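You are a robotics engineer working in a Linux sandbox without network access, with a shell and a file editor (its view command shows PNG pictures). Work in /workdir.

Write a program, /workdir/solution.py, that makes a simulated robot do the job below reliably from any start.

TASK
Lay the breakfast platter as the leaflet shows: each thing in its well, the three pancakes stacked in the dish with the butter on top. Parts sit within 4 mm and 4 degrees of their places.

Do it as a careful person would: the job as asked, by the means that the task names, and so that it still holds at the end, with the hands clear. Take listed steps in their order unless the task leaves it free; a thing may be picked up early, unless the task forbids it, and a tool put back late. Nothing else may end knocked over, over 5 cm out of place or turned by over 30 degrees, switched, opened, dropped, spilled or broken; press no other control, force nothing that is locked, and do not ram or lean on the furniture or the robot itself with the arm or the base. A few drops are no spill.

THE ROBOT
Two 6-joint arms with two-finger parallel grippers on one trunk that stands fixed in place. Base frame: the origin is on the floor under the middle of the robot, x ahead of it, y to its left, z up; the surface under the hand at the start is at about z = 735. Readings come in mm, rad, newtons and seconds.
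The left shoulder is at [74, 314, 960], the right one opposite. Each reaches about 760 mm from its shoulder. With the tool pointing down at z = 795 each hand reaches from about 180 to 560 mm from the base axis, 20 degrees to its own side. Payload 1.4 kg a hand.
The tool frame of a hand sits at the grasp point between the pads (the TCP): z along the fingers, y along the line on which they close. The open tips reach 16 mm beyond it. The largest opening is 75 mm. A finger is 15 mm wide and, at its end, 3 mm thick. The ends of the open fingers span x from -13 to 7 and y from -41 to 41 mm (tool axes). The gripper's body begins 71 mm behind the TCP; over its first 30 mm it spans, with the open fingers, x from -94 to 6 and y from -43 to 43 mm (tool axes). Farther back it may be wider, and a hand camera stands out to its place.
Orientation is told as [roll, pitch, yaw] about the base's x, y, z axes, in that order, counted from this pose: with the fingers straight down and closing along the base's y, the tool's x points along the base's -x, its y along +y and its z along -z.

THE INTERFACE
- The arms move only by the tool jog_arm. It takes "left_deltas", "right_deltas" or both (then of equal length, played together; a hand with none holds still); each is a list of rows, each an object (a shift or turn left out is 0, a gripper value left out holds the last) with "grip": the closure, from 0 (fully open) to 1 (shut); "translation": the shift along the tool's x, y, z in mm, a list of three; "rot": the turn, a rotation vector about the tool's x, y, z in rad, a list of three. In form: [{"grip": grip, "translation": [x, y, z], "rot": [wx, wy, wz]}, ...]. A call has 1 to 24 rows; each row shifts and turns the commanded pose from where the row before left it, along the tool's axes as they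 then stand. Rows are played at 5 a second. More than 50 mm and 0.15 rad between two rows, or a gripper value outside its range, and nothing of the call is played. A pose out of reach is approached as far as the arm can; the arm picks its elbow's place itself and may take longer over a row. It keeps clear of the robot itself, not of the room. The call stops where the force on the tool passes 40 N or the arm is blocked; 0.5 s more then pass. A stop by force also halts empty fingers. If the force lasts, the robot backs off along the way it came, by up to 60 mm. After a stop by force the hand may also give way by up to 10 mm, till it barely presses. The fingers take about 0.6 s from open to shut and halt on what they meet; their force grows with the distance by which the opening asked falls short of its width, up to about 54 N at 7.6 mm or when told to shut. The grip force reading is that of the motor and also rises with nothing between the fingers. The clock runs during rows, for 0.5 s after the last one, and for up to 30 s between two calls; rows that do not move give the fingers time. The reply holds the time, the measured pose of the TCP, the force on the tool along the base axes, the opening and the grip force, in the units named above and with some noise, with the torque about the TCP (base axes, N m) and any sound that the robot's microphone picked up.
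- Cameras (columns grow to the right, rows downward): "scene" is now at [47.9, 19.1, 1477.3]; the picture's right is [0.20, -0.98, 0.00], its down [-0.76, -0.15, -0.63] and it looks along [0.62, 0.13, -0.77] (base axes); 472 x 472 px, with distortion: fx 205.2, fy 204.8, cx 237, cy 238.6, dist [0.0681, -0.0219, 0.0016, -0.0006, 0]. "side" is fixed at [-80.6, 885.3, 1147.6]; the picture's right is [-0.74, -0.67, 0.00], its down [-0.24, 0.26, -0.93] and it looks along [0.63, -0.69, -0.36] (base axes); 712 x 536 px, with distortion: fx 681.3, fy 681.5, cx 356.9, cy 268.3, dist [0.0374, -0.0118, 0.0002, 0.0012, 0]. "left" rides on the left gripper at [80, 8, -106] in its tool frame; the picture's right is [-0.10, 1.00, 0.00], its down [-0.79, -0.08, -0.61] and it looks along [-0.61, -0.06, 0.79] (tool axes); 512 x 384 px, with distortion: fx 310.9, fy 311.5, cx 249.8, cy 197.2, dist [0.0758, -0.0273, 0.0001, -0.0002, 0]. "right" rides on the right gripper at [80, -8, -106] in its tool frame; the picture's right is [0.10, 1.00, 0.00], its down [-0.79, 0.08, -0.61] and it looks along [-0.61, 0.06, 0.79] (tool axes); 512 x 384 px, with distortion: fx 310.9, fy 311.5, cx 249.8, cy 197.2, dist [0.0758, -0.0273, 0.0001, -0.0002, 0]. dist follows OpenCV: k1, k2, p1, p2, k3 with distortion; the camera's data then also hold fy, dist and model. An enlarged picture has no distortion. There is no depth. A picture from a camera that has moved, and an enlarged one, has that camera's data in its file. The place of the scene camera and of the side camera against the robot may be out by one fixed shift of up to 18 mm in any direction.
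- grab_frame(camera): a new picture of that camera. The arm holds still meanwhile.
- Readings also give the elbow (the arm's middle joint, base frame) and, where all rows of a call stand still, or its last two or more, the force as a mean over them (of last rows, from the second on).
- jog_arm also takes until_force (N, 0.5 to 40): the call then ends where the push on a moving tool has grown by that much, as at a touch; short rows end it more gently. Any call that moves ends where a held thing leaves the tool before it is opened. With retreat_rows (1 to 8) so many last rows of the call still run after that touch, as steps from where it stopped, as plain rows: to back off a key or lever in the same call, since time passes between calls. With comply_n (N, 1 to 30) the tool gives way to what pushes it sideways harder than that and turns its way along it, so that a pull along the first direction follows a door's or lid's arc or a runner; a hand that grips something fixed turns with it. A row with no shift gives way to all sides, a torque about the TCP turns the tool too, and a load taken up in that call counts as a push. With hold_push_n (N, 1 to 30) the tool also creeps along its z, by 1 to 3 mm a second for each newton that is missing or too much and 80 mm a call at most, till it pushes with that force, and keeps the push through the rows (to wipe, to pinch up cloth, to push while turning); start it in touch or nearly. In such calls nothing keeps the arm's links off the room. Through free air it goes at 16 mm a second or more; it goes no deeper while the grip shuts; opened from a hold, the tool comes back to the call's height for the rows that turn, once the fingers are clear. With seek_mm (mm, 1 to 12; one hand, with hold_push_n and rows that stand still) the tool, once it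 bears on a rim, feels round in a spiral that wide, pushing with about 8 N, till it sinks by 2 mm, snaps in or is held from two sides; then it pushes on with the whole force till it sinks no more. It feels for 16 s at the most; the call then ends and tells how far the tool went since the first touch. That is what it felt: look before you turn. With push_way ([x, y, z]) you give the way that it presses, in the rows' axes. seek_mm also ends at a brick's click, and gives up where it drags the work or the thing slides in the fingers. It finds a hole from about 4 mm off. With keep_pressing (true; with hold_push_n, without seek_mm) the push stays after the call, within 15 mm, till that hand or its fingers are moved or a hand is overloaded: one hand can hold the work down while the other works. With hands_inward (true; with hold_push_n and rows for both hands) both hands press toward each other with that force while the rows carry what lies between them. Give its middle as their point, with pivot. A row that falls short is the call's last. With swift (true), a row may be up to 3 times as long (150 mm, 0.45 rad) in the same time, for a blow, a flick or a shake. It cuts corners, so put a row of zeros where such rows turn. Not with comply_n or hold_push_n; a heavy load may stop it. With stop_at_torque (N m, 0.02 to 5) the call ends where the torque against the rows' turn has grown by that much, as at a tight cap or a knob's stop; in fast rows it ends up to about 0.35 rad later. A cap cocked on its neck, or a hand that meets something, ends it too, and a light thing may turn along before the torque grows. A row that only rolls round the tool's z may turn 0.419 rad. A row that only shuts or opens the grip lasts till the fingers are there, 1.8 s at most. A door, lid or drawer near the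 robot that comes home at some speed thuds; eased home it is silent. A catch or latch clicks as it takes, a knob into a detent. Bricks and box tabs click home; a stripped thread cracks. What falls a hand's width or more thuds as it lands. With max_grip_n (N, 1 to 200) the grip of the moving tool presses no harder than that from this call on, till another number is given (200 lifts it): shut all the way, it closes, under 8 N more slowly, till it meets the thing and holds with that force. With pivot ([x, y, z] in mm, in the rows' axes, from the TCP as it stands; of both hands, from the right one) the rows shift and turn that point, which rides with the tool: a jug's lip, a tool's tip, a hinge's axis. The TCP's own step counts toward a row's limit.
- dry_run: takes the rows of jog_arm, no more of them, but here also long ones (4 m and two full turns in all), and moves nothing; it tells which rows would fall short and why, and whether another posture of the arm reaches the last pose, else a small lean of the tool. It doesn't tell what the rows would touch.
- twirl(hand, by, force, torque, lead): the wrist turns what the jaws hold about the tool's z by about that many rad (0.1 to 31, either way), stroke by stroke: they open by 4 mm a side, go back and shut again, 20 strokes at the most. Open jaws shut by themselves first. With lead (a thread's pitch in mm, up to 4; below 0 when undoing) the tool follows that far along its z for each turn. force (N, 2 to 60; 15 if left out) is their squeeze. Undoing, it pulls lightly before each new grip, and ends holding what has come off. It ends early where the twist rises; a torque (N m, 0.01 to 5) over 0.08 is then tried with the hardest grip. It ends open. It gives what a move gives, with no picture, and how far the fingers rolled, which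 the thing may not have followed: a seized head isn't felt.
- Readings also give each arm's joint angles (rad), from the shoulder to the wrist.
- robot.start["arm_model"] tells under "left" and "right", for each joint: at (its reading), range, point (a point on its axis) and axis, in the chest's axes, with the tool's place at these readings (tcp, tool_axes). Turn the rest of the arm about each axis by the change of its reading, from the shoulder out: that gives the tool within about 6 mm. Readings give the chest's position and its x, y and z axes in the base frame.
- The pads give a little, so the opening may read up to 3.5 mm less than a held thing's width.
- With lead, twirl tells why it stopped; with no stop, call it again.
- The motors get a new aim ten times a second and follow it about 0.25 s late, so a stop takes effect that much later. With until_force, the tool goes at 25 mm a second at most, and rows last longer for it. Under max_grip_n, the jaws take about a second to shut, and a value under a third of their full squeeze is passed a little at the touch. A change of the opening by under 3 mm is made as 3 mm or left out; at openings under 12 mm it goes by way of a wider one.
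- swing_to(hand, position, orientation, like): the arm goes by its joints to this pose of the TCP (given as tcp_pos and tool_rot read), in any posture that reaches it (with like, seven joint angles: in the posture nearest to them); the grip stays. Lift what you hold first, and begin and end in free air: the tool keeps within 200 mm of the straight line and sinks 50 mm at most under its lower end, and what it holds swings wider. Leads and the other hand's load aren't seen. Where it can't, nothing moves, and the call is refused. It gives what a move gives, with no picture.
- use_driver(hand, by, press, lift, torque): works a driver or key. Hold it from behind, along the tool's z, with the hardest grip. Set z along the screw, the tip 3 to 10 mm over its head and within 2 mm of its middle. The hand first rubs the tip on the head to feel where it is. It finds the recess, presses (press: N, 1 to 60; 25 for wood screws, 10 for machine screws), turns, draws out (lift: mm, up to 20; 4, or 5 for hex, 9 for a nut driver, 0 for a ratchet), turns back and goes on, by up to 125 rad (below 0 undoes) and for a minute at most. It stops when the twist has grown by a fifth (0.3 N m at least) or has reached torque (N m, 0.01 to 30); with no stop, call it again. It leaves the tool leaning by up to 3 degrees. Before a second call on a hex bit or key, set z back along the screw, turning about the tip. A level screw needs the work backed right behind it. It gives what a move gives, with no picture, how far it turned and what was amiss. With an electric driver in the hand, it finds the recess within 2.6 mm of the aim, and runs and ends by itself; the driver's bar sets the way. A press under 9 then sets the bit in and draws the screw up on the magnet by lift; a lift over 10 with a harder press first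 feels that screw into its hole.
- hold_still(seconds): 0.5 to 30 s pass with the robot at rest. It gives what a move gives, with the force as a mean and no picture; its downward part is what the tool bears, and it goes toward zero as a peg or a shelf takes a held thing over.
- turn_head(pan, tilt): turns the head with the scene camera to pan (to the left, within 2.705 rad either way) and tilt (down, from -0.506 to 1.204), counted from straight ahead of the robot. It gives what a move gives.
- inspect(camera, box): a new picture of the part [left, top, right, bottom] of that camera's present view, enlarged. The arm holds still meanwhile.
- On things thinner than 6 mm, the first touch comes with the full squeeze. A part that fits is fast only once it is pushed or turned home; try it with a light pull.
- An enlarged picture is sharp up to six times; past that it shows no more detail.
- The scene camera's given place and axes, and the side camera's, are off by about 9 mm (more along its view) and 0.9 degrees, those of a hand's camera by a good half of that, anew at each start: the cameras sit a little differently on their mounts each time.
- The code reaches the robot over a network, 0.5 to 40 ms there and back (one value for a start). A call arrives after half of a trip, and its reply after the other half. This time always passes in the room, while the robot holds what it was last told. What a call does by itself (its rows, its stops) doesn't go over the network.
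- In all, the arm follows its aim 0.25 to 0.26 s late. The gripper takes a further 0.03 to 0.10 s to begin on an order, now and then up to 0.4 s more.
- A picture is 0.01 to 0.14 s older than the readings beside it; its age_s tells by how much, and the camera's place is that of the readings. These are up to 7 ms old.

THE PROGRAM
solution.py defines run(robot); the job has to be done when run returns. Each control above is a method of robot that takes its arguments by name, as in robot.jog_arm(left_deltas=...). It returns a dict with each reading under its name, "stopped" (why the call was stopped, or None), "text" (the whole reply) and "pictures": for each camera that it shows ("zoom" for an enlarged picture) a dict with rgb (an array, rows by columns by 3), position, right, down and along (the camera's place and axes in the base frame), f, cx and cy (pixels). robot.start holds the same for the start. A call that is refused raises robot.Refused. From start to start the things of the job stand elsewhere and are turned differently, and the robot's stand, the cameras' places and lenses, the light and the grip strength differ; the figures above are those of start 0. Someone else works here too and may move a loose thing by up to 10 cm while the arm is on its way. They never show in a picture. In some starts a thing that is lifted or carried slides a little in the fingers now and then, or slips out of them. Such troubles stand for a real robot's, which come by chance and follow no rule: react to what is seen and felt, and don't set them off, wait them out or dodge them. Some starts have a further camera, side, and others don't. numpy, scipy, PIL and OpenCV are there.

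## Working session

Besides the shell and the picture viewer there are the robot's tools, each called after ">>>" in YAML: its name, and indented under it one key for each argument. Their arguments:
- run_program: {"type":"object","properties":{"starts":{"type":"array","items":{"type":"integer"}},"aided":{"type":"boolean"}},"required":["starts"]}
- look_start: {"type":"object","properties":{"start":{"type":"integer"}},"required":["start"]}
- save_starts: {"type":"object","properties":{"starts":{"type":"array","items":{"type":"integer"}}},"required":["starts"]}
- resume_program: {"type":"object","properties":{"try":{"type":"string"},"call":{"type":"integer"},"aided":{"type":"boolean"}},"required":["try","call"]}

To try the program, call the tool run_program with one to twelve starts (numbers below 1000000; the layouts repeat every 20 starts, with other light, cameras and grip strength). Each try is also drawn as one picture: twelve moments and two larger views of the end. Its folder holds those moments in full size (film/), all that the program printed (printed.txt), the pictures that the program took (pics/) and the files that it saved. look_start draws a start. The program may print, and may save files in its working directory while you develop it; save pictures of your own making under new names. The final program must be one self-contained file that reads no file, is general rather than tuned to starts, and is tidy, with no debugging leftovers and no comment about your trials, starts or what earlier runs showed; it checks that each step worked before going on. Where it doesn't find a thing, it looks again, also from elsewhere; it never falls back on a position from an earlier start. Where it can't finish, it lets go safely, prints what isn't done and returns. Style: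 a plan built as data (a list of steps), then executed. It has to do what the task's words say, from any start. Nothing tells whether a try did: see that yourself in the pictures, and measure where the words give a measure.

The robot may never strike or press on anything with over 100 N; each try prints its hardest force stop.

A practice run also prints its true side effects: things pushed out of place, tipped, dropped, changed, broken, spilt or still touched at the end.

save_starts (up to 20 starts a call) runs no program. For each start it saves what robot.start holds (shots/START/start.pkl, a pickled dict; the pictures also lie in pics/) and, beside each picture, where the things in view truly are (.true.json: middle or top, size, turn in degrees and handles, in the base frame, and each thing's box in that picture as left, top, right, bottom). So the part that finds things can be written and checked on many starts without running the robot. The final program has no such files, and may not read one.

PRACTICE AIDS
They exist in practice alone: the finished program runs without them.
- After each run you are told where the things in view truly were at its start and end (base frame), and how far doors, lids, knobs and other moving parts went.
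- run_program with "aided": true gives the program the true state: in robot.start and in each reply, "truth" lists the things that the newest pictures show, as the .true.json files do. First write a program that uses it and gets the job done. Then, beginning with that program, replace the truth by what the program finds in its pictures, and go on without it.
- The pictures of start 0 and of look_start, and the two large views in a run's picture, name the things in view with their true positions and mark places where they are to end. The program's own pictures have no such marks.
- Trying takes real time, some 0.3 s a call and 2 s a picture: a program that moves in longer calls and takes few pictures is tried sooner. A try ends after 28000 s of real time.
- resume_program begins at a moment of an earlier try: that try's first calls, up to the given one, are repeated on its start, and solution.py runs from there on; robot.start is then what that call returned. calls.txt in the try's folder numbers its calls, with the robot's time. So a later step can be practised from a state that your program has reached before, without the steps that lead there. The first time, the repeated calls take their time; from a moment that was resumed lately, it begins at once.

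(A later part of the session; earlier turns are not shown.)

View /workdir/pics/fall053.png

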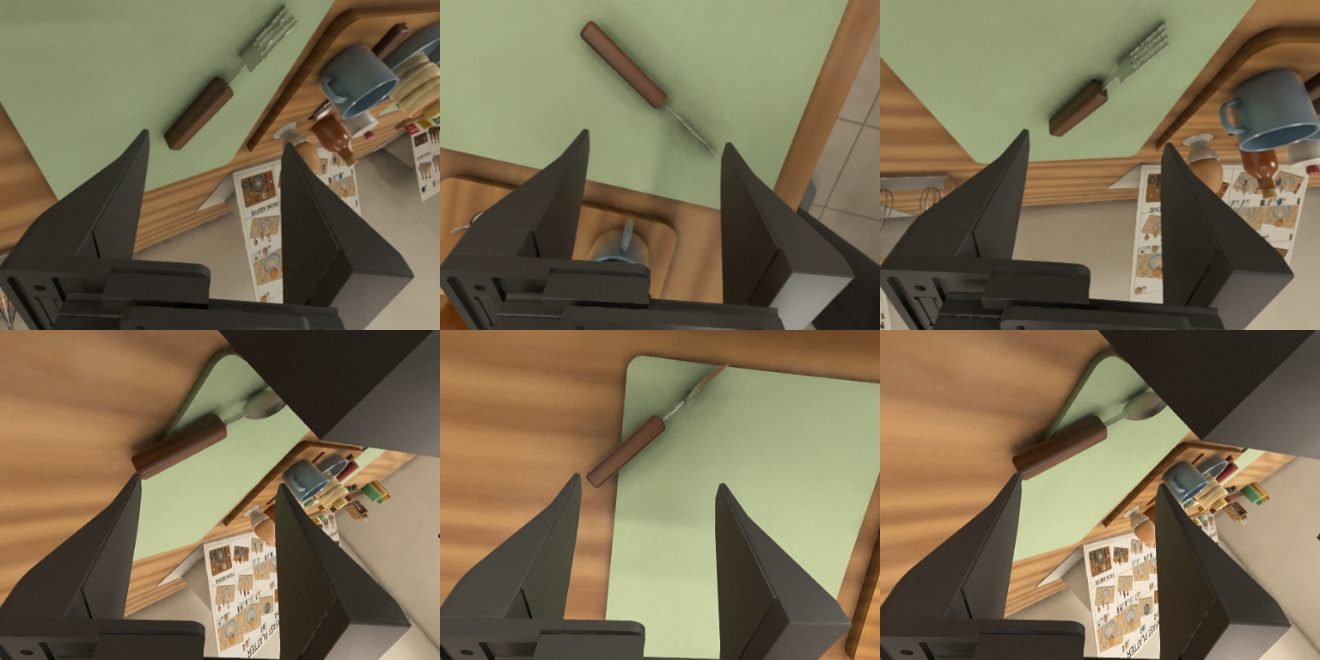

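```bash
cd /workdir; sed -n 84,215p dev/src/i_planner.py
```

```text
    y = unit(T[..., :3, 1] * (1, 1, 0))
    z = unit(T[..., :3, 2] - y * (y * T[..., :3, 2]).sum(-1, keepdims=True))
    level = T.copy()
    level[..., :3, :] = np.stack([np.cross(y, z), y, z, T[..., :3, 3] + depth * (T[..., :3, 2] - z)], -1)
    return level


LYING = spun([rot_y(np.pi / 2)], 12)
# How each kind may be put down on the way; upright if it is not listed.
RESTING_ATTITUDES = {'cup': spun(FLAT, 12) + spun([rot_y(-np.pi / 2) @ rot_z(a * DEG) for a in (-124, 0, 124)], 6),
                     'butter': spun(FLAT, 4, np.pi / 2), 'fork': spun(FLAT, 12), 'spoon': spun(FLAT, 12),
                     'napkin': LYING, 'cruet': FLAT + LYING, 'pot': FLAT + LYING, 'egg cup': FLAT + LYING,
                     'egg': spun([rot_y(1.85)], 12)}
# The cost of putting a thing down on its side.
RISK_OF_ROLLING = {'egg': 4., 'cruet': .7, 'cup': 12., 'pot': 25., 'egg cup': 12.}


def cradled(cup, world):
    """The poses in which an egg cup holds an egg that does not point up yet."""
    if cup.pose[2, 2] < .99 or not world.on_platter(cup.pose):
        return []
    return [(pose(R, cup.pose[:3, 3] + (34.4 - 3 * R[2, 2] ** 2) * UP + 4.6 * R[:, 2]), 0.)
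            for R in tilts((25, 8), (50, 12), (75, 12))]


def resting_places(world, thing, room, count=14):
    """Poses, well spread, at which a thing can be left for a moment; each with a cost."""
    shape, platter = thing.shape, world.platter
    high, low = cv2.dilate(room.feared, disc(8)).reshape(-1), cv2.erode(room.heights, disc(8)).reshape(-1)
    spots = apply(platter, np.insert(np.mgrid[-170:171:10, -400:401:10].reshape(2, -1).T, 2, 0, axis=1).astype(float))
    places = [place for cup in world.others() if thing.kind == 'egg' and cup.kind == 'egg cup' for place in cradled(cup, world)]
    for R in RESTING_ATTITUDES.get(thing.kind, FLAT):
        points = shape.points[:150] @ R.T
        lift = -(shape.vertices @ R[2]).min()
        under = cells(spots[:, None] + points)
        level = high[under].max(1)
        flat = (level - low[under].min(1) < .5) & (level < PLATTER_TOP + 1) & world.on_table[under].all(1)
        free = np.c_[spots[flat, :2], level[flat]]
        chosen = []
        if len(free):
            aside = np.abs(free[:, 1] - platter[1, 3])
            nearest = 60 + aside.max() - aside
            while len(chosen) < count and nearest.max() > 30:
                chosen.append(free[nearest.argmax()])
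                nearest = np.minimum(nearest, np.linalg.norm(free - chosen[-1], axis=1) * (1.3 - aside / 500))
        risk = RISK_OF_ROLLING.get(thing.kind, 0.) * (R[2, 2] < .5)
        places += [(pose(R, spot + lift * UP), risk) for spot in chosen]
    return places


@dataclass
class Move:
    """One pick and place: the hand, the tool's pose in the thing's frame, and where the thing is to go."""
    hand: str
    grasp: np.ndarray
    held: np.ndarray            # the thing's pose in the tool's frame once the fingers have shut
    width: float
    target: np.ndarray
    final: bool


def plan_move(world, models, thing, goal, ready=None):
    """The first move of the easiest way to the goal, or to any resting place if there is no goal.

    `ready` is a hand that hovers over the thing, with its tool's pose; grasps close to that are preferred.
    """
    room, table = Room(world, thing), GRASPS[thing.kind]

    def strains(tools, spare=0):
        return np.array([strain(models[hand], tools, table.width + spare, room) for hand in SIDES])

    def release_strains(tools):
        """The load never sits in the fingers just as planned: a release costs more if that can spoil it."""
        return strains(tools) + 3 * np.isinf(sum(strains(tools @ pose(rot_y(a)), 2) for a in (-3 * DEG, 3 * DEG)))

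    tools = thing.pose @ table.poses
    slant = np.abs(tools[..., 2, 1])
    pick = np.hstack([strains(tools, 3), strains(levelled(tools), 3 + 12 * slant) + np.where(slant < .6, 12 * slant, np.inf)])
    pick, tools = pick + table.cost, np.vstack([tools, levelled(tools)])
    if ready is not None:
        pick[list(SIDES).index(ready[0])] -= np.maximum(1.2 - 2 * angle_between(ready[1], tools), 0)
    places = [] if goal is None else [(goal, 0.)]
    put = np.array([1.3 * release_strains(T @ table.poses).min(1) for T, _ in places]).reshape((-1,) + pick[:, 0].shape)
    if goal is None or (pick.min(1) + put[0]).min() > MOVE_COST + 2:
        here, end = thing.pose[:3, 3], (thing.pose if goal is None else goal)[:3, 3]
        stops = [(T, risk + (np.linalg.norm(T[:3, 3] - (here, end), axis=1).sum() - np.linalg.norm(end - here)) / 500)
                 for T, risk in resting_places(world, thing, room)]
        there = np.array([strains(T @ table.poses, 3).min(1) + risk / 2 for T, risk in stops]).reshape((-1,) + put.shape[1:])
        onward = np.zeros(len(stops)) if goal is None else np.full(len(stops), np.inf)
        for _ in range(0 if goal is None else 3):
            best = np.concatenate([put, there + onward[:, None, None]]).min(0)
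            onward = (there + table.cost + best).min((1, 2)) + MOVE_COST
        places, put = places + stops, np.concatenate([put, there + onward[:, None, None]])
    total = pick.min(1) + put
    if not np.isfinite(total).any():
        raise Hopeless(f'no way to move the {thing.kind}')
    place, hand, grasp = np.unravel_index(total.argmin(), total.shape)
    variant, target = pick[hand, :, grasp].argmin(), places[place][0]
    log('cost', total.min())
    return Move(list(SIDES)[hand], inverse(thing.pose) @ tools[variant, grasp],
                inverse(table.poses[variant % len(table.poses), grasp]), table.width[grasp], target, target is goal)


def viewpoints(model, room, target, distance, leans, margin=16):
    """Tool poses in free air from which the hand's camera sees a point ahead of the fingers; their joint angles; costs."""
    mount = model.mount()
    sight = mount[:3, :3] @ unit(np.array([0, -.27, 1]))
    upright = pose(aligning(DOWN @ sight, -UP) @ DOWN)
    upright[:3, 3] = distance * UP - upright[:3, :3] @ mount[:3, 3]
    T = np.array([pose(lean @ rot_z(roll), target) for lean in leans for roll in around(18)]) @ upright
    q, cost = posture(model, T)
    ok = np.isfinite(cost) & (T[:, 2, 2] < -.3)
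    ok[ok] = room.hand_gap(model.hand, q[ok], T[ok], FULL_OPENING, margin, True) > margin
    ok[ok] = trunk_gap(model.hand, q[ok] - model.values[2]) > 15
    return T[ok], q[ok], cost[ok]


def within_reach(model, T):
    """Tool poses drawn toward the shoulder, and turned at the wrist, as far as is needed to reach them."""
    base = model.base()
    for _ in range(3):
        lack = np.maximum(5 - joints_for(model.hand, inverse(base) @ T)[1], 0)
        wrist = T[..., :3, 3] - T[..., :3, :3] @ WRIST_TO_TCP
        T = shifted(T, unit((shoulder(model.hand) - wrist) * (1, 1, 0)) * lack[..., None])
    q = np.clip(joints_for(model.hand, inverse(base) @ T)[0], *(JOINT_RANGE + model.values[2] + [[.06], [-.06]]))
    return base @ forward(model.hand, q)


def crossing(model, start, end, level):
    """Tool poses from one pose to another; with `level`, such that a load turns about the vertical where it can."""
    hand, base, t = model.hand, model.base(), np.linspace(0, 1, 25)[:, None]
    q0, q1 = (joints_for(hand, inverse(base) @ T)[0] for T in (start, end))
```

```bash
cd /workdir && wc -l dev/src/*.py solution.py && ls /workdir | head -50 && ls -d /workdir/*/053* 2>/dev/null
```

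```text
   119 dev/src/a_geometry.py
    78 dev/src/b_shapes.py
    82 dev/src/c_parts.py
   200 dev/src/d_vision.py
   101 dev/src/e_platter.py
   117 dev/src/f_kinematics.py
   503 dev/src/g_world.py
   125 dev/src/h_hand.py
   267 dev/src/i_planner.py
   249 dev/src/j_arm.py
    41 dev/src/k_plan.py
   581 dev/src/l_job.py
  2445 solution.py
  4908 total
dev
pics
runs
shots
solution.py
start0
/workdir/runs/053_start140
/workdir/runs/053_start142
/workdir/runs/053_start143
/workdir/runs/053_start144
/workdir/runs/053_start145
/workdir/runs/053_start147
/workdir/runs/053_start149
/workdir/runs/053_start154
```

```bash
cd /workdir && cat dev/src/h_hand.py dev/src/i_planner.py
```

```text
# ---------------------------------------------------------------- the hand's shape and its grasps

FULL_OPENING, GRIP_STEP = 75., 3.
# Sections through a finger, in tool axes: z, front edge x, back edge x, thickness.
FINGER = np.array([(16, 7, -6, 3), (6, 7.5, -14, 4.5), (-5, 8, -23, 6), (-15, 8.5, -32, 8), (-25, 9, -42, 12),
                   (-33, 9.5, -54, 15.5), (-41, 10, -68, 19), (-47, 10.5, -93, 22), (-62, 11, -94, 23)])
FINGER_POINTS = np.array([(x, y, z) for z, front, back, thick in FINGER
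                          for x in np.linspace(back, front, int((front - back) / (7 + thick / 2)) + 2)
                          for y in ((0, thick) if z > 10 or x in (back, front) else (thick,))])
BODY_POINTS = np.array([(x, y, -66) for x in np.linspace(-96, 8, 6) for y in np.linspace(-43, 43, 5)]
                       + [(x, y, z) for x in (-100, 6) for y in (-43, -14, 14, 43) for z in (-82, -102)]
                       + [(x, 0, -111) for x in (20, 40, 60)]
                       + [(x, y, z) for x, z in ((71, -113), (88, -99), (103, -117)) for y in (-20, 0, 20)], float)
OUTERMOST = np.vstack([BODY_POINTS[[0, 4, 25, 29]], BODY_POINTS[30:46], BODY_POINTS[-9:], [(0, 0, 0)]])
MOTOR_RADIUS = 42.


def finger_points(T, opening):
    """Points on the fingers, for any array of tool poses and openings."""
    half = np.asarray(opening)[..., None, None] / 2 * T[..., None, :3, 1]
    return np.concatenate([apply(T, FINGER_POINTS) + half, apply(T, FINGER_POINTS * (1, -1, 1)) - half], -2)


def motor_centres(hand, q, T):
    """The middles of the three wrist motors, for any array of joint angles and their tool poses."""
    azimuth, pitch = -SIDES[hand] * q[..., 0], q[..., 1:4].sum(-1, keepdims=True) - np.pi / 2
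    radial = np.stack([np.cos(azimuth), np.sin(azimuth), 0 * azimuth], -1)
    wrist = T[..., :3, 3] - T[..., :3, :3] @ WRIST_TO_TCP
    return np.stack([wrist, wrist + 72 * (radial * np.sin(pitch) + UP * np.cos(pitch)),
                     wrist - 74 * (radial * np.cos(pitch) - UP * np.sin(pitch))], -2)


def trunk_gap(hand, q):
    """How far a hand at these joint readings stays from where the robot halts it for its own trunk's sake."""
    T = forward(hand, q)
    points, motors = apply(T, OUTERMOST), motor_centres(hand, q, T)

    def from_slab(p):
        return np.linalg.norm(np.maximum(np.abs(p - (27, 0, 835)) - (128, 440, 30), 0), axis=-1).min(-1)

    def from_column(p):
        d = np.abs(p - shoulder(hand) + 30 * UP)
        return np.linalg.norm(np.maximum(d - 65 * UP, 0), axis=-1).min(-1)
    return np.minimum.reduce([from_slab(points) - 16, from_slab(motors) - 62,
                              from_column(points) - 66, from_column(motors) - 130])


def hand_triangles(opening):
    """What hides things from the hand's own camera, slightly enlarged."""
    def skin(sections):
        rings = np.array([[(x0, y0, z), (x1, y0, z), (x1, y1, z), (x0, y1, z)] for z, x0, x1, y0, y1 in sections])
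        a, b = rings[:-1], rings[1:]
        a2, b2 = np.roll(a, 1, 1), np.roll(b, 1, 1)
        return np.stack([a, a2, b, a2, b2, b], 2).reshape(-1, 3, 3)
    finger = skin([(z + 2, back - 1, front + 1, opening / 2 - 1 - z / 40, opening / 2 + thick + 2)
                   for z, front, back, thick in FINGER[[0, 3, 7, 8]]])
    faces = np.vstack([finger, finger * (1, -1, 1), skin([(z, -94, 10, -66, 66) for z in (-59, -100)])])
    return np.vstack([faces, faces[:, ::-1]])


@dataclass
class Spot:
    """Where the pads meet a thing that stands as it is meant to; heights count from its bottom."""
    width: float
    height: float
    tips: float = 0.            # the least height of the fingertips
    x: float = 0.
    y: float = 0.
    yaw: float = 0.             # degrees
    lean: float = 0.            # degrees
    depth: float = 8.           # how far the tips reach past the spot
    cost: float = 0.
    pitches: range = range(-140, 141, 7)    # degrees about the line on which the fingers close


class Grasps:
    """The tool's poses in a thing's frame: [variant that the thing's symmetry makes equal, type of grasp]."""

    def __init__(self, kind, force, symmetry, spots, frame=np.eye(3)):
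        bottom = (SHAPES[kind].vertices @ frame)[:, 2].min()
        poses, rows = [], []
        for spot in spots:
            for pitch in spot.pitches:
                R = rot_x(spot.lean * DEG) @ rot_z(spot.yaw * DEG) @ rot_y(pitch * DEG) @ DOWN
                drop = max(-R[2] @ (x, 0, spot.depth) for x in FINGER[0, 1:3])
                at = np.array([spot.x, spot.y, bottom + max(spot.height, spot.tips + drop)])
                poses.append(pose(frame) @ pose(R, at - (FINGER[0, 0] - spot.depth) * R[:, 2]))
                rows.append((spot.width, spot.cost))
        self.poses = np.array([pose(rot_z(a)) for a in around(symmetry)])[:, None] @ np.array(poses)
        self.force, (self.width, self.cost) = force, np.array(rows).T


STEEP = range(-48, 49, 4)
CUTLERY_SPOTS = [Spot(19.2, tips + 3.5, tips, x, yaw=yaw, cost=cost + shallow, pitches=STEEP) for yaw in (0, 180)
                 for x, cost in ((3.5, .5), (-10, .1), (-25, 0), (-45, .5), (-67, 1)) for tips, shallow in ((5.5, 0), (7.5, 1))]
CUTLERY_SPOTS += [Spot(4.9, 7, 3, x, yaw=yaw, depth=4, pitches=pitches)        # by the neck, where room is scarce
                  for yaw, x, pitches in ((0, 19.5, range(-28, 1, 4)), (180, 22, range(-28, -11, 4)))]
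GRASPS = {kind: Grasps(kind, *rest) for kind, rest in {      # force, symmetry, spots
    'dish': (200, 36, [Spot(3.6, 20, 12.5, x, 63.6, yaw, lean=-6, pitches=STEEP[::2]) for x, yaw in ((-3.4, 0), (3.4, 180))]),
    'pancake': (3, 36, [Spot(56, 13, 4), Spot(56, 17, 8, cost=.7)]),
    'butter': (1, 4, [Spot(22.2, 8, 3, pitches=STEEP), Spot(22.2, 12, 7, cost=1, pitches=STEEP),
                      Spot(22.2, 7.6, -20, depth=6, cost=2)]),
    'egg cup': (30, 36, [Spot(42, 35, depth=11)]),
    'egg': (10, 36, [Spot(42.6, 24), Spot(42.6, 24, depth=4, cost=1.5)]
            + [Spot(54, 27, lean=lean, cost=2, pitches=range(1)) for lean in (-90, 90)]),
    'cruet': (30, 36, [Spot(41.6, 32), Spot(41.6, 42, cost=.5)]),
    'pot': (30, 36, [Spot(46, 20, 9), Spot(46, 30, cost=.5)]),
    'lid': (30, 36, [Spot(14.6, 22, 14)]),
    'cup': (30, 1, [Spot(58, 38, yaw=side + yaw, cost=abs(yaw) / 60) for side in (0, 180) for yaw in range(-30, 31, 10)]
            + [Spot(58, 38, yaw=side + yaw, cost=5, pitches=pitches)        # for when it has fallen and rests on its handle
               for side, pitches in ((0, range(-119, -27, 7)), (180, range(28, 120, 7))) for yaw in (-56, 56)]),
    'napkin': (12, 1, [Spot(32, 16, 8.5, x, yaw=yaw, cost=abs(x) / 45, pitches=STEEP) for yaw in (0, 180) for x in (0, -28, 28)],
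               rot_y(-np.pi / 2)),
    'fork': (30, 1, CUTLERY_SPOTS),
    'spoon': (30, 1, CUTLERY_SPOTS),
}.items()}


def symmetries(kind, steps):
    """Turns about a thing's own axis that make no difference to the job."""
    count = len(GRASPS[kind].poses)
    return pose(rot_z(around(steps if count > 4 else count)))



# ---------------------------------------------------------------- planning

CLUTTER_TOP = TABLE + 125
MOVE_COST = 3.
# Spare opening, room around the fingers, whether unknown things count, and the cost of doing without.
CLEARANCES = ((4, 0, False, 7), (4, 2, False, 2), (9, 2, False, 1), (9, 4, False, .8), (18, 4, False, .6),
              (18, 10, False, .4), (9, 2, True, 2.5))
GRAZE = 2.5         # how far the fingertips may be aimed into a surface if there is no other way
SLIDE = 30.         # how far a load may slide down in the fingers unnoticed
# Sideways bows of a path in mm: of its whole length, and of its two halves against each other.
BOWS = np.array(list(product(range(-200, 201, 20), range(-80, 81, 20))))


class Room:
    """What a hand has to keep clear of."""

    def __init__(self, world, without=None):
        self.world, self.heights, self.failures = world, world.heights(without), world.failures

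        def slab(margin):
            covered = (np.abs(grid_in(world.slab.pose)) < np.add((155, 440), margin)).all(-1)
            return covered * np.float32(world.slab.pose[2, 3] + 30 + margin)
        self.solid = np.maximum.reduce([self.heights, world.leaflet, slab(4)])
        self.feared = np.maximum.reduce([self.solid, slab(14), world.clutter * np.float32(CLUTTER_TOP)])
        self.front, self.grown = world.slab.pose[0, 3] + 155, {}

    @cached_property
    def hazard(self):
        """How bad it would be to drop something at each place: the taller what stands there, the worse; also off the table."""
        standing = self.feared - self.world.ground
        hazard = np.minimum(standing / 25, .4) + np.minimum(standing / 45, 2) ** 2
        hazard = np.maximum(hazard, 2 * ~self.world.on_table.reshape(hazard.shape))
        return cv2.GaussianBlur(cv2.dilate(hazard, disc(14)), (0, 0), 12 / CELL).reshape(-1)

    def gap(self, points, margin, feared=False):
        """The least height of the points above anything within `margin` mm of them."""
        if (margin, feared) not in self.grown:
            self.grown[margin, feared] = cv2.dilate(self.feared if feared else self.solid, disc(margin)).reshape(-1)
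        return (points[..., 2] - self.grown[margin, feared][cells(points)]).min(-1)

    def hand_gap(self, hand, q, T, opening, margin, feared=False):
        """The same for a whole hand; its body and wrist are given more room than its fingers."""
        return np.minimum.reduce([self.gap(finger_points(T, opening), margin, feared),
                                  self.gap(apply(T, BODY_POINTS), margin + 6, feared) - margin - 2,
                                  self.gap(motor_centres(hand, q, T), margin + 36, feared) - MOTOR_RADIUS - margin])


def posture(model, T):
    """Joint angles for tool poses, and a cost for lying near the arm's limits: infinite beyond them."""
    q, spare = joints_for(model.hand, inverse(model.base()) @ T)
    slack = np.minimum(q - model.values[2] - JOINT_RANGE[0], JOINT_RANGE[1] - q + model.values[2]).min(-1)
    cost = np.maximum(45 - spare, 0) / 25 + np.maximum(25 - spare, 0) / 6 + np.maximum(.25 - slack, 0) * 6
    return q, np.where((spare > 4) & (slack > .08), cost, np.inf)


def strain(model, T, width, room):
    """How awkward it is to hold something of that width with the tool at each of the poses T."""
    q, cost = posture(model, T)
    tilt = np.arccos(np.clip(-T[..., 2, 2], -1, 1)) / DEG
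    ok = np.isfinite(cost) & (tilt < 63) & (np.abs(T[..., 2, 1]) < .5)
    width = np.broadcast_to(width, cost.shape)
    ok[ok] = room.hand_gap(model.hand, q[ok], T[ok], width[ok] + 4, 0) > -GRAZE
    q, T, tilt, width = q[ok], T[ok], tilt[ok], width[ok]
    extra = (tilt / 40) ** 2 + (np.maximum(tilt - 35, 0) / 15) ** 2 + 5 * np.abs(T[:, 2, 1])
    for spare, margin, feared, price in CLEARANCES:
        extra += price * (room.hand_gap(model.hand, q, T, np.minimum(width + spare, FULL_OPENING), margin, feared) < .8)
    for hand, tool in room.failures:
        extra += 2.5 * (hand == model.hand) * (angle_between(tool, T) < .35) * (np.linalg.norm((T - tool)[:, :3, 3], axis=1) < 30)
    gap = trunk_gap(model.hand, q - model.bend(q))
    cost[ok] += np.where(gap > 0, extra + np.maximum(22 - gap, 0) / 6, np.inf)
    return np.where(ok, cost, np.inf)


def way_out(T):
    """A direction that leads straight out from between the fingers: upward, and close to the robot also away from it."""
    way = np.array([np.clip((235 - T[0, 3]) / 100, 0, .45), 0, 1])
    return unit(way - (way @ T[:3, 1]) * T[:3, 1])


def levelled(T, depth=8.):
    """Tool poses turned about their pads until the fingers close on a level line."""
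    y = unit(T[..., :3, 1] * (1, 1, 0))
    z = unit(T[..., :3, 2] - y * (y * T[..., :3, 2]).sum(-1, keepdims=True))
    level = T.copy()
    level[..., :3, :] = np.stack([np.cross(y, z), y, z, T[..., :3, 3] + depth * (T[..., :3, 2] - z)], -1)
    return level


LYING = spun([rot_y(np.pi / 2)], 12)
# How each kind may be put down on the way; upright if it is not listed.
RESTING_ATTITUDES = {'cup': spun(FLAT, 12) + spun([rot_y(-np.pi / 2) @ rot_z(a * DEG) for a in (-124, 0, 124)], 6),
                     'butter': spun(FLAT, 4, np.pi / 2), 'fork': spun(FLAT, 12), 'spoon': spun(FLAT, 12),
                     'napkin': LYING, 'cruet': FLAT + LYING, 'pot': FLAT + LYING, 'egg cup': FLAT + LYING,
                     'egg': spun([rot_y(1.85)], 12)}
# The cost of putting a thing down on its side.
RISK_OF_ROLLING = {'egg': 4., 'cruet': .7, 'cup': 12., 'pot': 25., 'egg cup': 12.}


def cradled(cup, world):
    """The poses in which an egg cup holds an egg that does not point up yet."""
    if cup.pose[2, 2] < .99 or not world.on_platter(cup.pose):
        return []
    return [(pose(R, cup.pose[:3, 3] + (34.4 - 3 * R[2, 2] ** 2) * UP + 4.6 * R[:, 2]), 0.)
            for R in tilts((25, 8), (50, 12), (75, 12))]


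def resting_places(world, thing, room, count=14):
    """Poses, well spread, at which a thing can be left for a moment; each with a cost."""
    shape, platter = thing.shape, world.platter
    high, low = cv2.dilate(room.feared, disc(8)).reshape(-1), cv2.erode(room.heights, disc(8)).reshape(-1)
    spots = apply(platter, np.insert(np.mgrid[-170:171:10, -400:401:10].reshape(2, -1).T, 2, 0, axis=1).astype(float))
    places = [place for cup in world.others() if thing.kind == 'egg' and cup.kind == 'egg cup' for place in cradled(cup, world)]
    for R in RESTING_ATTITUDES.get(thing.kind, FLAT):
        points = shape.points[:150] @ R.T
        lift = -(shape.vertices @ R[2]).min()
        under = cells(spots[:, None] + points)
        level = high[under].max(1)
        flat = (level - low[under].min(1) < .5) & (level < PLATTER_TOP + 1) & world.on_table[under].all(1)
        free = np.c_[spots[flat, :2], level[flat]]
        chosen = []
        if len(free):
            aside = np.abs(free[:, 1] - platter[1, 3])
            nearest = 60 + aside.max() - aside
            while len(chosen) < count and nearest.max() > 30:
                chosen.append(free[nearest.argmax()])
                nearest = np.minimum(nearest, np.linalg.norm(free - chosen[-1], axis=1) * (1.3 - aside / 500))
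        risk = RISK_OF_ROLLING.get(thing.kind, 0.) * (R[2, 2] < .5)
        places += [(pose(R, spot + lift * UP), risk) for spot in chosen]
    return places


@dataclass
class Move:
    """One pick and place: the hand, the tool's pose in the thing's frame, and where the thing is to go."""
    hand: str
    grasp: np.ndarray
    held: np.ndarray            # the thing's pose in the tool's frame once the fingers have shut
    width: float
    target: np.ndarray
    final: bool


def plan_move(world, models, thing, goal, ready=None):
    """The first move of the easiest way to the goal, or to any resting place if there is no goal.

    `ready` is a hand that hovers over the thing, with its tool's pose; grasps close to that are preferred.
    """
    room, table = Room(world, thing), GRASPS[thing.kind]

    def strains(tools, spare=0):
        return np.array([strain(models[hand], tools, table.width + spare, room) for hand in SIDES])

    def release_strains(tools):
        """The load never sits in the fingers just as planned: a release costs more if that can spoil it."""
        return strains(tools) + 3 * np.isinf(sum(strains(tools @ pose(rot_y(a)), 2) for a in (-3 * DEG, 3 * DEG)))

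    tools = thing.pose @ table.poses
    slant = np.abs(tools[..., 2, 1])
    pick = np.hstack([strains(tools, 3), strains(levelled(tools), 3 + 12 * slant) + np.where(slant < .6, 12 * slant, np.inf)])
    pick, tools = pick + table.cost, np.vstack([tools, levelled(tools)])
    if ready is not None:
        pick[list(SIDES).index(ready[0])] -= np.maximum(1.2 - 2 * angle_between(ready[1], tools), 0)
    places = [] if goal is None else [(goal, 0.)]
    put = np.array([1.3 * release_strains(T @ table.poses).min(1) for T, _ in places]).reshape((-1,) + pick[:, 0].shape)
    if goal is None or (pick.min(1) + put[0]).min() > MOVE_COST + 2:
        here, end = thing.pose[:3, 3], (thing.pose if goal is None else goal)[:3, 3]
        stops = [(T, risk + (np.linalg.norm(T[:3, 3] - (here, end), axis=1).sum() - np.linalg.norm(end - here)) / 500)
                 for T, risk in resting_places(world, thing, room)]
        there = np.array([strains(T @ table.poses, 3).min(1) + risk / 2 for T, risk in stops]).reshape((-1,) + put.shape[1:])
        onward = np.zeros(len(stops)) if goal is None else np.full(len(stops), np.inf)
        for _ in range(0 if goal is None else 3):
            best = np.concatenate([put, there + onward[:, None, None]]).min(0)
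            onward = (there + table.cost + best).min((1, 2)) + MOVE_COST
        places, put = places + stops, np.concatenate([put, there + onward[:, None, None]])
    total = pick.min(1) + put
    if not np.isfinite(total).any():
        raise Hopeless(f'no way to move the {thing.kind}')
    place, hand, grasp = np.unravel_index(total.argmin(), total.shape)
    variant, target = pick[hand, :, grasp].argmin(), places[place][0]
    log('cost', total.min())
    return Move(list(SIDES)[hand], inverse(thing.pose) @ tools[variant, grasp],
                inverse(table.poses[variant % len(table.poses), grasp]), table.width[grasp], target, target is goal)


def viewpoints(model, room, target, distance, leans, margin=16):
    """Tool poses in free air from which the hand's camera sees a point ahead of the fingers; their joint angles; costs."""
    mount = model.mount()
    sight = mount[:3, :3] @ unit(np.array([0, -.27, 1]))
    upright = pose(aligning(DOWN @ sight, -UP) @ DOWN)
    upright[:3, 3] = distance * UP - upright[:3, :3] @ mount[:3, 3]
    T = np.array([pose(lean @ rot_z(roll), target) for lean in leans for roll in around(18)]) @ upright
    q, cost = posture(model, T)
    ok = np.isfinite(cost) & (T[:, 2, 2] < -.3)
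    ok[ok] = room.hand_gap(model.hand, q[ok], T[ok], FULL_OPENING, margin, True) > margin
    ok[ok] = trunk_gap(model.hand, q[ok] - model.values[2]) > 15
    return T[ok], q[ok], cost[ok]


def within_reach(model, T):
    """Tool poses drawn toward the shoulder, and turned at the wrist, as far as is needed to reach them."""
    base = model.base()
    for _ in range(3):
        lack = np.maximum(5 - joints_for(model.hand, inverse(base) @ T)[1], 0)
        wrist = T[..., :3, 3] - T[..., :3, :3] @ WRIST_TO_TCP
        T = shifted(T, unit((shoulder(model.hand) - wrist) * (1, 1, 0)) * lack[..., None])
    q = np.clip(joints_for(model.hand, inverse(base) @ T)[0], *(JOINT_RANGE + model.values[2] + [[.06], [-.06]]))
    return base @ forward(model.hand, q)


def crossing(model, start, end, level):
    """Tool poses from one pose to another; with `level`, such that a load turns about the vertical where it can."""
    hand, base, t = model.hand, model.base(), np.linspace(0, 1, 25)[:, None]
    q0, q1 = (joints_for(hand, inverse(base) @ T)[0] for T in (start, end))
    path = base @ forward(hand, q0 + t * (q1 - q0))
    change = end[:3, :3] @ start[:3, :3].T
    yaw = 2 * np.arctan2(change[1, 0] - change[0, 1], 1 + np.trace(change))
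    for spin in sorted(yaw + np.array([-2, 0, 2]) * np.pi, key=abs) if level else ():
        rest, even = turn_of(rot_z(-spin) @ change), path.copy()
        even[:, :3, :3] = [rot_z(spin * s) @ turn(rest * s) @ start[:3, :3] for s in t.ravel()]
        q, cost = posture(model, within_reach(model, even))
        if np.isfinite(cost[2:-2]).all() and np.abs(np.diff(q, axis=0)).max() < .5:
            return even
    return path


def arch(heights):
    """The lowest curve over each row of heights that does not sag anywhere."""
    i, j, k = np.ogrid[(slice(heights.shape[-1]),) * 3]
    chords = heights[..., i] + (heights[..., j] - heights[..., i]) * (k - i) / np.maximum(j - i, 1)
    return np.where((i <= k) & (k <= j), chords, -np.inf).max((-3, -2))


def way_over(model, room, start, end, opening, load=None, margin=16):
    """Three legs of tool poses: up, across just above everything on the way, and down.

    A load stays in front of the robot, and goes round what would suffer if it fell.
    """
    def joints(T):
        return joints_for(model.hand, inverse(model.base()) @ T)[0]

    def headroom(T):
        gap = room.hand_gap(model.hand, joints(T), T, opening, margin, True)
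        return gap if load is None else np.minimum(gap, room.gap(apply(T, load), margin, True) - SLIDE)

    across = direct = crossing(model, start, end, load is not None)
    if load is not None:
        bows = BOWS @ np.sin(np.outer((1, 2), np.linspace(0, np.pi, len(direct))))
        across = pose(direct[:, :3, :3], direct[:, :3, 3] + bows[..., None] * unit(np.cross(UP, (end - start)[:3, 3])))
        across[..., 0, 3] += arch(np.maximum(room.front + margin - apply(across, load)[..., 0].min(-1), 0))
    for _ in range(2):
        across[..., 2, 3] = arch(across[..., 2, 3] + np.maximum(margin - headroom(across), 0))
        across = within_reach(model, across)
    if load is not None:
        points, q = apply(across, load), joints(across)
        risk = room.hazard[cells(points)].mean(-1) + (points[..., 2].min(-1) - TABLE) / 300
        length = np.linalg.norm(np.gradient(across[..., :3, 3], axis=1), axis=-1)
        awkward = [headroom(across) < margin - 4, trunk_gap(model.hand, q - model.values[2]) < 15,
                   angle_between(across, direct) > .1, np.abs(np.gradient(q, axis=1)).max(-1) > .25]
        cost = length * risk + 100 * sum(awkward) + np.minimum(posture(model, across)[1], 5)
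        log('bow', BOWS[cost.sum(1).argmin()], cost.sum(1)[len(BOWS) // 2], cost.sum(1).min())
        across = across[cost.sum(1).argmin()]
    up, down = (within_reach(model, np.array([shifted(T, share * (top - T)[:3, 3]) for share in np.linspace(0, 1, 6)]))
                for T, top in ((start, across[0]), (end, across[-1])))
    return [up, across, down[::-1]]
```

```bash
cd /workdir && cat dev/src/k_plan.py dev/src/l_job.py | head -330
```

```text
# ---------------------------------------------------------------- the plan

@dataclass(eq=False)
class Step:
    """Put a thing of this kind over the middle of a well or slot."""
    kind: str
    well: str
    height: float = 0.          # of its bottom above the well's floor
    sinks: float = 0.           # how far it goes into a close fit
    let_go: float = 0.          # how far above its place it is let go; below zero, it is pressed home
    attitude: np.ndarray = field(default_factory=lambda: np.eye(3))
    thing: Thing = None
    leeway: float = 2.4         # mm and degrees; it grows with each try
    tries: int = 0              # how many are left
    dead_ends: int = 0          # how often in a row no move was found

    @property
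    def seat(self):
        """The thing's place in the platter's frame."""
        x, y = {**ROUND_WELLS, **SLOTS}[self.well][:2]
        return pose(self.attitude, (x, y, self.height - WELL_DEPTH - (SHAPES[self.kind].vertices @ self.attitude[2]).min()))


PLAN = [
    Step('dish', 'dish', sinks=WELL_DEPTH, let_go=-.5),
    Step('pancake', 'dish', 6),
    Step('pancake', 'dish', 30),
    Step('pancake', 'dish', 54),
    Step('butter', 'dish', 77.7),
    Step('egg cup', 'egg cup', sinks=WELL_DEPTH, let_go=-.5),
    Step('cruet', 'cruet', sinks=WELL_DEPTH, let_go=-.5),
    Step('pot', 'pot', sinks=WELL_DEPTH, let_go=-.5),
    Step('egg', 'egg cup', 28.2, let_go=-1.5),
    Step('lid', 'pot', 33.8, sinks=6, let_go=-.5),
    Step('cup', 'cup', sinks=WELL_DEPTH, let_go=-.5, attitude=rot_z(-np.pi / 2)),
    Step('napkin', 'napkin', sinks=WELL_DEPTH, attitude=rot_y(np.pi / 2)),
    Step('spoon', 'spoon', sinks=WELL_DEPTH, let_go=1),
    Step('fork', 'fork', sinks=WELL_DEPTH, let_go=1),
]


# ---------------------------------------------------------------- doing the job

HEAD_TILT = 1.05
LEFT_KINDS = ('dish', 'pancake', 'butter', 'egg cup', 'egg')    # for these, a search by hand begins on the left
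ROUNDS, TRIES = 3, 14
MOST_LEEWAY = 3.7       # mm and degrees
# Where to try for a close fit, in mm along and across the fingers' pads; there is a new look before each round.
PECKS = ([(0, 0), (0, 0)], [(0, 0), (1.5, 0), (-1.5, 0)], [(0, 0), (0, 1.5), (0, -1.5)],
         [(2, 2), (-2, -2), (-2, 2), (2, -2), (0, 0)])
PADS = np.array([0, 0, 8.])


class Job:
    def __init__(self, robot):
        self.robot, self.world, self.head = robot, None, np.eye(4)
        self.arms = {hand: Arm(robot, hand) for hand in SIDES}
        self.models = {hand: arm.model for hand, arm in self.arms.items()}
        self.steps = [replace(step) for step in PLAN]

    # -- getting ready

    def park(self, arm):
        if not arm.parked:
            side = SIDES[arm.hand]
            T = arm.model.base() @ pose(rot_z(.9 * side) @ DOWN, (220, 540 * side, 980))
            if self.world is None:
                arm.follow([crossing(arm.model, arm.tool, T, False)])
            else:
                arm.travel(T, Room(self.world), margin=25)
            arm.parked = True

    def use(self, hand):
        """Hand out an arm, with the other one out of its way."""
        self.park(next(arm for arm in self.arms.values() if arm.hand != hand))
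        return self.arms[hand]

    def overview(self):
        """The whole table in one sharp picture from the head."""
        for arm in self.arms.values():
            self.park(arm)
        lens = self.robot.start['pictures']['scene']
        size = int(.62 * lens['f'])
        corners = [(int(lens['cx'] + i * (size - 4)), int(lens['cy'] + .42 * lens['f'] - j * (size - 4)))
                   for j in (1, 1.6) for i in (-1.5, -.5, .5)]
        view = mosaic([View(self.robot.inspect(camera='scene', box=[u, v, u + size, v + size])['pictures']['zoom'], 'scene')
                       for u, v in corners])
        view.pose, view.slack = self.head @ view.told, 1.5
        return view

    def prepare(self):
        self.robot.turn_head(pan=0., tilt=HEAD_TILT)
        for _ in range(3):
            view = self.overview()
            fit = fit_platter(view, search_platter(view, pose(p=(430, 0, PLATTER_TOP)), 200, 15 * DEG), (6, 4, 3, 2, 1.5, 1, 1))
            if fit.match[0] > .7:
                break
        else:
            raise Trouble('the platter is not to be seen')
        centre = view.on_plane(view.project(fit.pose[:3, 3]), PLATTER_TOP)
        self.world = world = World(pose(rot_z(heading(fit.pose)), centre))
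        self.head = world.platter @ inverse(fit.pose)
        view.pose = self.head @ view.told
        world.slab.pose = shifted(world.slab.pose, view.pose[:3, 3] - view.told[:3, 3])
        world.wood['scene'] = wood_tone(view, world.platter)
        world.find_boards(view)
        world.find_leaflet(view)
        world.things = sorted((Thing(step.kind) for step in self.steps), key=lambda thing: list(LOOKS).index(thing.kind))
        for thing in world.things:
            self.spot(thing, view)
        world.find_clutter(view)
        for hand in SIDES:
            self.calibrate(self.use(hand))
        world.slab.pose = pose(p=SLAB_CENTRE + np.mean([model.values[0, :3] for model in self.models.values()], 0))
        for thing in world.things:
            if thing.pose is None:
                with suppress(Trouble):
                    self.find(thing)

    def calibrate(self, arm, count=10):
        """Learn the arm's errors from pictures of the platter, taken in postures as unlike as can be."""
        world, room = self.world, Room(self.world)
        spots = apply(world.platter, np.array([(0., 0, 0), (-40, 90, 0), (-40, -90, 0), (40, 90, 0), (40, -90, 0)]))
        options = [viewpoints(arm.model, room, spot, 265, tilts((0, 1), (18, 6), (36, 10)), 45) for spot in spots]
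        T, q, cost = (np.concatenate(column) for column in zip(*options))
        q, novelty, waiting, tones = q * (2, 1.5, 1, 1, 1.5, .7), 2 - cost + T[:, 2, 2] * -.1, [], []
        for _ in range(count + 6):
            chosen = novelty.argmax()
            novelty = np.minimum(novelty, np.linalg.norm(q - q[chosen], axis=1) - .3 * cost)
            novelty[chosen] = -np.inf
            arm.travel(T[chosen], room, FULL_OPENING, 45)
            waiting.append((arm.look(), arm.joints, arm.aim - arm.joints))
            for sighting in waiting[::-1]:
                view, joints, drive = sighting
                view.pose = arm.model.tool(joints, drive) @ arm.model.mount()
                view.blockers = []
                fit = fit_platter(view, search_platter(view, world.platter, 60, 9 * DEG), (8, 6, 5, 4, 3, 2, 1.5, 1, .7))
                if fit.match[0] < .75 or fit.sight[0] < .2:
                    break
                waiting.pop()
                tones.append(wood_tone(view, fit.pose))
                log('cal', arm.hand, fit.pose[:3, 3] - world.platter[:3, 3])
                lever = np.eye(6)
                lever[:3, 3:] = np.cross(np.eye(3), view.pose[:3, 3] - fit.pose[:3, 3])
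                arm.model.learn(joints, drive, world.platter @ inverse(fit.pose) @ view.pose, lever.T @ fit.information @ lever)
            if len(tones) >= count:
                break
        if len(tones) < 5:
            raise Trouble(f'the {arm.hand} camera does not make out the platter')
        world.wood[arm.hand] = np.median(tones, 0)

    # -- finding and measuring

    def spot(self, thing, view):
        """Search a picture for a lost thing."""
        world = self.world
        world.mark_wells(view)
        fit = world.search(thing, view)
        if fit is not None and fit.grade > .3:
            fit = world.refine(thing, fit.pose, [view])
        log('spot', thing.kind, fit)
        far = view.camera == 'scene'
        if fit is not None and fit.grade > (FOUND if far else CLEAR):
            view.slack = 2.
            thing.pose, thing.views = fit.pose, [view]
            thing.mirages += [fit.pose[:3, 3]] * far
            if world.near_seat(thing, fit.pose):
                with suppress(Trouble):
                    self.study(thing)

    def survey(self):
        """See from the head whether all is where it is thought to be; look closer at what is not, and search for what is lost."""
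        world, view = self.world, self.overview()
        fit = self.platter_in(view)
        if fit is not None:
            self.follow_platter(fit.pose)
            view.pose = world.platter @ inverse(fit.pose) @ view.pose
        world.mark_wells(view)
        steady = []
        for thing in sorted(world.others(), key=lambda thing: -thing.pose[2, 3]):
            before = thing.pose
            if not any(other in steady for other in world.upon(thing)) and not world.confirms(thing, view):
                with suppress(Trouble):
                    thing.views = []
                    self.study(thing)
            if thing.pose is not None and np.linalg.norm((thing.pose - before)[:3, 3]) < 3:
                steady.append(thing)
        for thing in world.things:
            if thing.pose is None:
                self.spot(thing, view)

    def find(self, thing):
        """Look for a lost thing from the head, then with the hands' cameras, nearest to where it last was first."""
        self.survey()
        x, y = self.world.platter[:2, 3]
        spots = [np.array([max(x + dx, 200), y + dy, BOARD_TOP]) for dx in (-170, 10, 170) for dy in range(-450, 451, 180)]
        origin = np.array([0, y + (400 if thing.kind in LEFT_KINDS else -400), 0])
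        if thing.last_seen is not None:
            origin = thing.last_seen
            spots.append(origin)
        for spot in sorted(spots, key=lambda spot: np.linalg.norm((spot - origin)[:2])):
            if thing.pose is None:
                with suppress(Trouble):
                    self.spot(thing, self.look_at(np.r_[spot[:2], BOARD_TOP], 300))
        if thing.pose is None:
            thing.mirages = []
            raise Hopeless(f'the {thing.kind} is nowhere to be seen')

    def look_at(self, point, distance, thing=None, unlike=()):
        """A hand's picture of a point or a thing: from above, or from a direction unlike those of some earlier pictures."""
        world, room, best = self.world, Room(self.world), (np.inf,)
        leans = np.array(tilts((0, 1), (15, 6), (30, 10), (45, 12), (58, 14)))
        ways = leans[:, :, 2]
        costs = 3 * (np.max([(ways @ unit(view.pose[:3, 3] - point)) ** 2 for view in unlike], 0) if unlike else 1 - ways[:, 2])
        if thing is not None:
            surface = apply(thing.pose, thing.shape.points[:60])
            costs += [-6 * unhidden(eye, surface, world.hiding(eye, point, thing.shape.radius, thing)).mean()
                      for eye in point + distance * ways]
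        for hand, arm in self.arms.items():
            T, _, cost = viewpoints(arm.model, room, point, distance, leans)
            cost += .6 * arm.parked + costs[(((T @ arm.model.mount())[:, :3, 3] - point) @ ways.T).argmax(1)]
            if len(cost) and cost.min() < best[0]:
                best = (cost.min(), hand, T[cost.argmin()])
        if not np.isfinite(best[0]):
            raise Trouble('no camera can get there')
        arm = self.use(best[1])
        arm.travel(best[2], room, FULL_OPENING)
        view = arm.look()
        self.anchor(arm, view)
        return view

    def platter_in(self, view):
        """The fit of the platter in a picture; None if too little of it shows."""
        world, reaches = self.world, (5, 4, 3, 2, 1.5, 1, .7)
        hiding = view.blockers + [thing.triangles() for thing in world.others() if world.on_platter(thing.pose, 60)]
        if view.sees(apply(world.platter, PLATTER_EDGES[0]), hiding).sum() < 30:
            return None
        fit = fit_platter(view, world.platter, reaches, hiding, lambda T: pull_toward(T, world.platter, 2.5, .25 * DEG))
        if fit.match[0] > .55:
            return fit
        start = search_platter(view, world.platter, 110, 21 * DEG)
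        other = fit_platter(view, start, reaches, view.blockers, lambda T: pull_toward(T, start, 3, .6 * DEG))
        log('platter?', fit.match, other.match, (other.pose - world.platter)[:3, 3])
        return other if other.match[0] > .7 else None

    def follow_platter(self, T):
        change = twist_between(self.world.platter, T, T[:3, 3])
        log('anchor', change[:3], change[3:] / DEG)
        if np.linalg.norm(change[:2]) > 5 or abs(change[5]) > 1.2 * DEG:
            self.world.move_platter(T)

    def anchor(self, arm, view):
        """Where a hand's picture shows the platter, let that correct the hand's pose, or the platter's if it has moved."""
        fit = self.platter_in(view)
        if fit is not None:
            self.follow_platter(fit.pose)
            correction = self.world.platter @ inverse(fit.pose)
            arm.offset, view.pose = correction @ arm.offset, correction @ view.pose
            view.blockers = [apply(correction, triangles) for triangles in view.blockers]
            if arm.load is not None:
                arm.load.pose = arm.tool @ arm.held

    def measure(self, thing, view):
        """Bring a thing's pose up to date with a hand's picture of it."""
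        world = self.world
        world.mark_wells(view)
        fit = world.locate(thing, view)
        if fit.sight[0] < .2:
            return
        views = thing.views[-2:] + [view]
        joint = world.refine(thing, fit.pose, views)
        if len(views) > 1 and (joint.match[-1] < fit.match[0] - .15 or min(joint.match) < .4):
            views = [view]
            joint = world.refine(thing, fit.pose, views)
        log('measure', thing, joint)
        if fit.grade < .4 or max(fit.grade, joint.grade) < world.least_grade(thing, joint.pose):
            log('missing', thing, fit)
            world.miss(thing)
            raise Trouble(f'the {thing.kind} is not where it was')
        view.slack = .5 if world.on_platter(joint.pose) else 1.5
        thing.pose, thing.views, thing.hidden = joint.pose, views, False

    def study(self, thing):
        """Measure a thing from two sides; it takes three to tell which way an egg points."""
        distance = 140 + 2 * max(thing.shape.radius / 1.5, 25)
        for _ in range(3):
            if sum(view.camera != 'scene' for view in thing.views) < (3 if thing.kind == 'egg' else 2):
                self.measure(thing, self.look_at(thing.pose[:3, 3], distance, thing, thing.views))

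    def measure_held(self, arm, view):
        """Measure how the load sits in the fingers."""
        world, thing, tool, expected = self.world, arm.load, arm.tool, arm.load.pose
        pads, axes = apply(tool, PADS), tool[:3, :3]
        shape = thing.shape.squeezed(arm.held[1, :3], min((arm.opening + 1) / 56, 1)) if thing.kind in SQUASH else thing.shape
        world.mark_wells(view)

        def fit_from(start, give):
            def prior(T):
                leeway = np.array([1.5 * give, .8, .8 * give, DEG, 2.5 * DEG * give, DEG])
                weights, lever = np.kron(np.eye(2), axes.T) / leeway[:, None], np.eye(6)
                lever[:3, 3:] = np.cross(np.eye(3), T[:3, 3] - pads)
                return weights @ lever, weights @ twist_between(T, start, pads)
            return world.fit(thing, start, [view], (4, 3, 2, 1.5, 1, 1), prior, shape, fussy=.15)

        def between_pads(T):
            x, y, z = apply(inverse(tool) @ T, shape.points).T
            return ((np.abs(x) < 6) & (np.abs(y) > arm.opening / 2 - 1.5) & (np.abs(z) < 14)).any()

        def evidence(fit):
            uv = view.project(outline(shape, fit.pose, view, view.blockers, 400)[0])
            return fit.contrast * len(np.unique(uv // 6, axis=0)) ** .6 * fit.colour ** .3
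        fit = fit_from(expected, .8)
        if fit.merit < 1.2 and thing.kind not in RIVALS:
            slips = [twisted(expected, np.r_[-z * UP, axes[:, 1] * a * DEG], pads)
                     for z in range(0, 29, 5) for a in range(-24, 25, 12)]
            others = [fit_from(T, 2.) for T in slips if between_pads(T)]
            other = max((other for other in others if between_pads(other.pose)), key=evidence, default=fit)
            fit = other if evidence(other) > 1.22 * evidence(fit) else fit
        log('held', thing, fit, twist_between(expected, fit.pose, pads)[:3] @ axes, twist_between(expected, fit.pose, pads)[3:] @ axes / DEG)
        if fit.grade > .3:
            thing.pose, arm.held = fit.pose, inverse(tool) @ fit.pose

    # -- moving things

    def below(self, step):
        """The step whose thing this step's thing rests on, if any."""
        earlier = [other for other in self.steps[:self.steps.index(step)] if other.well == step.well]
        return earlier[-1] if earlier else None
```

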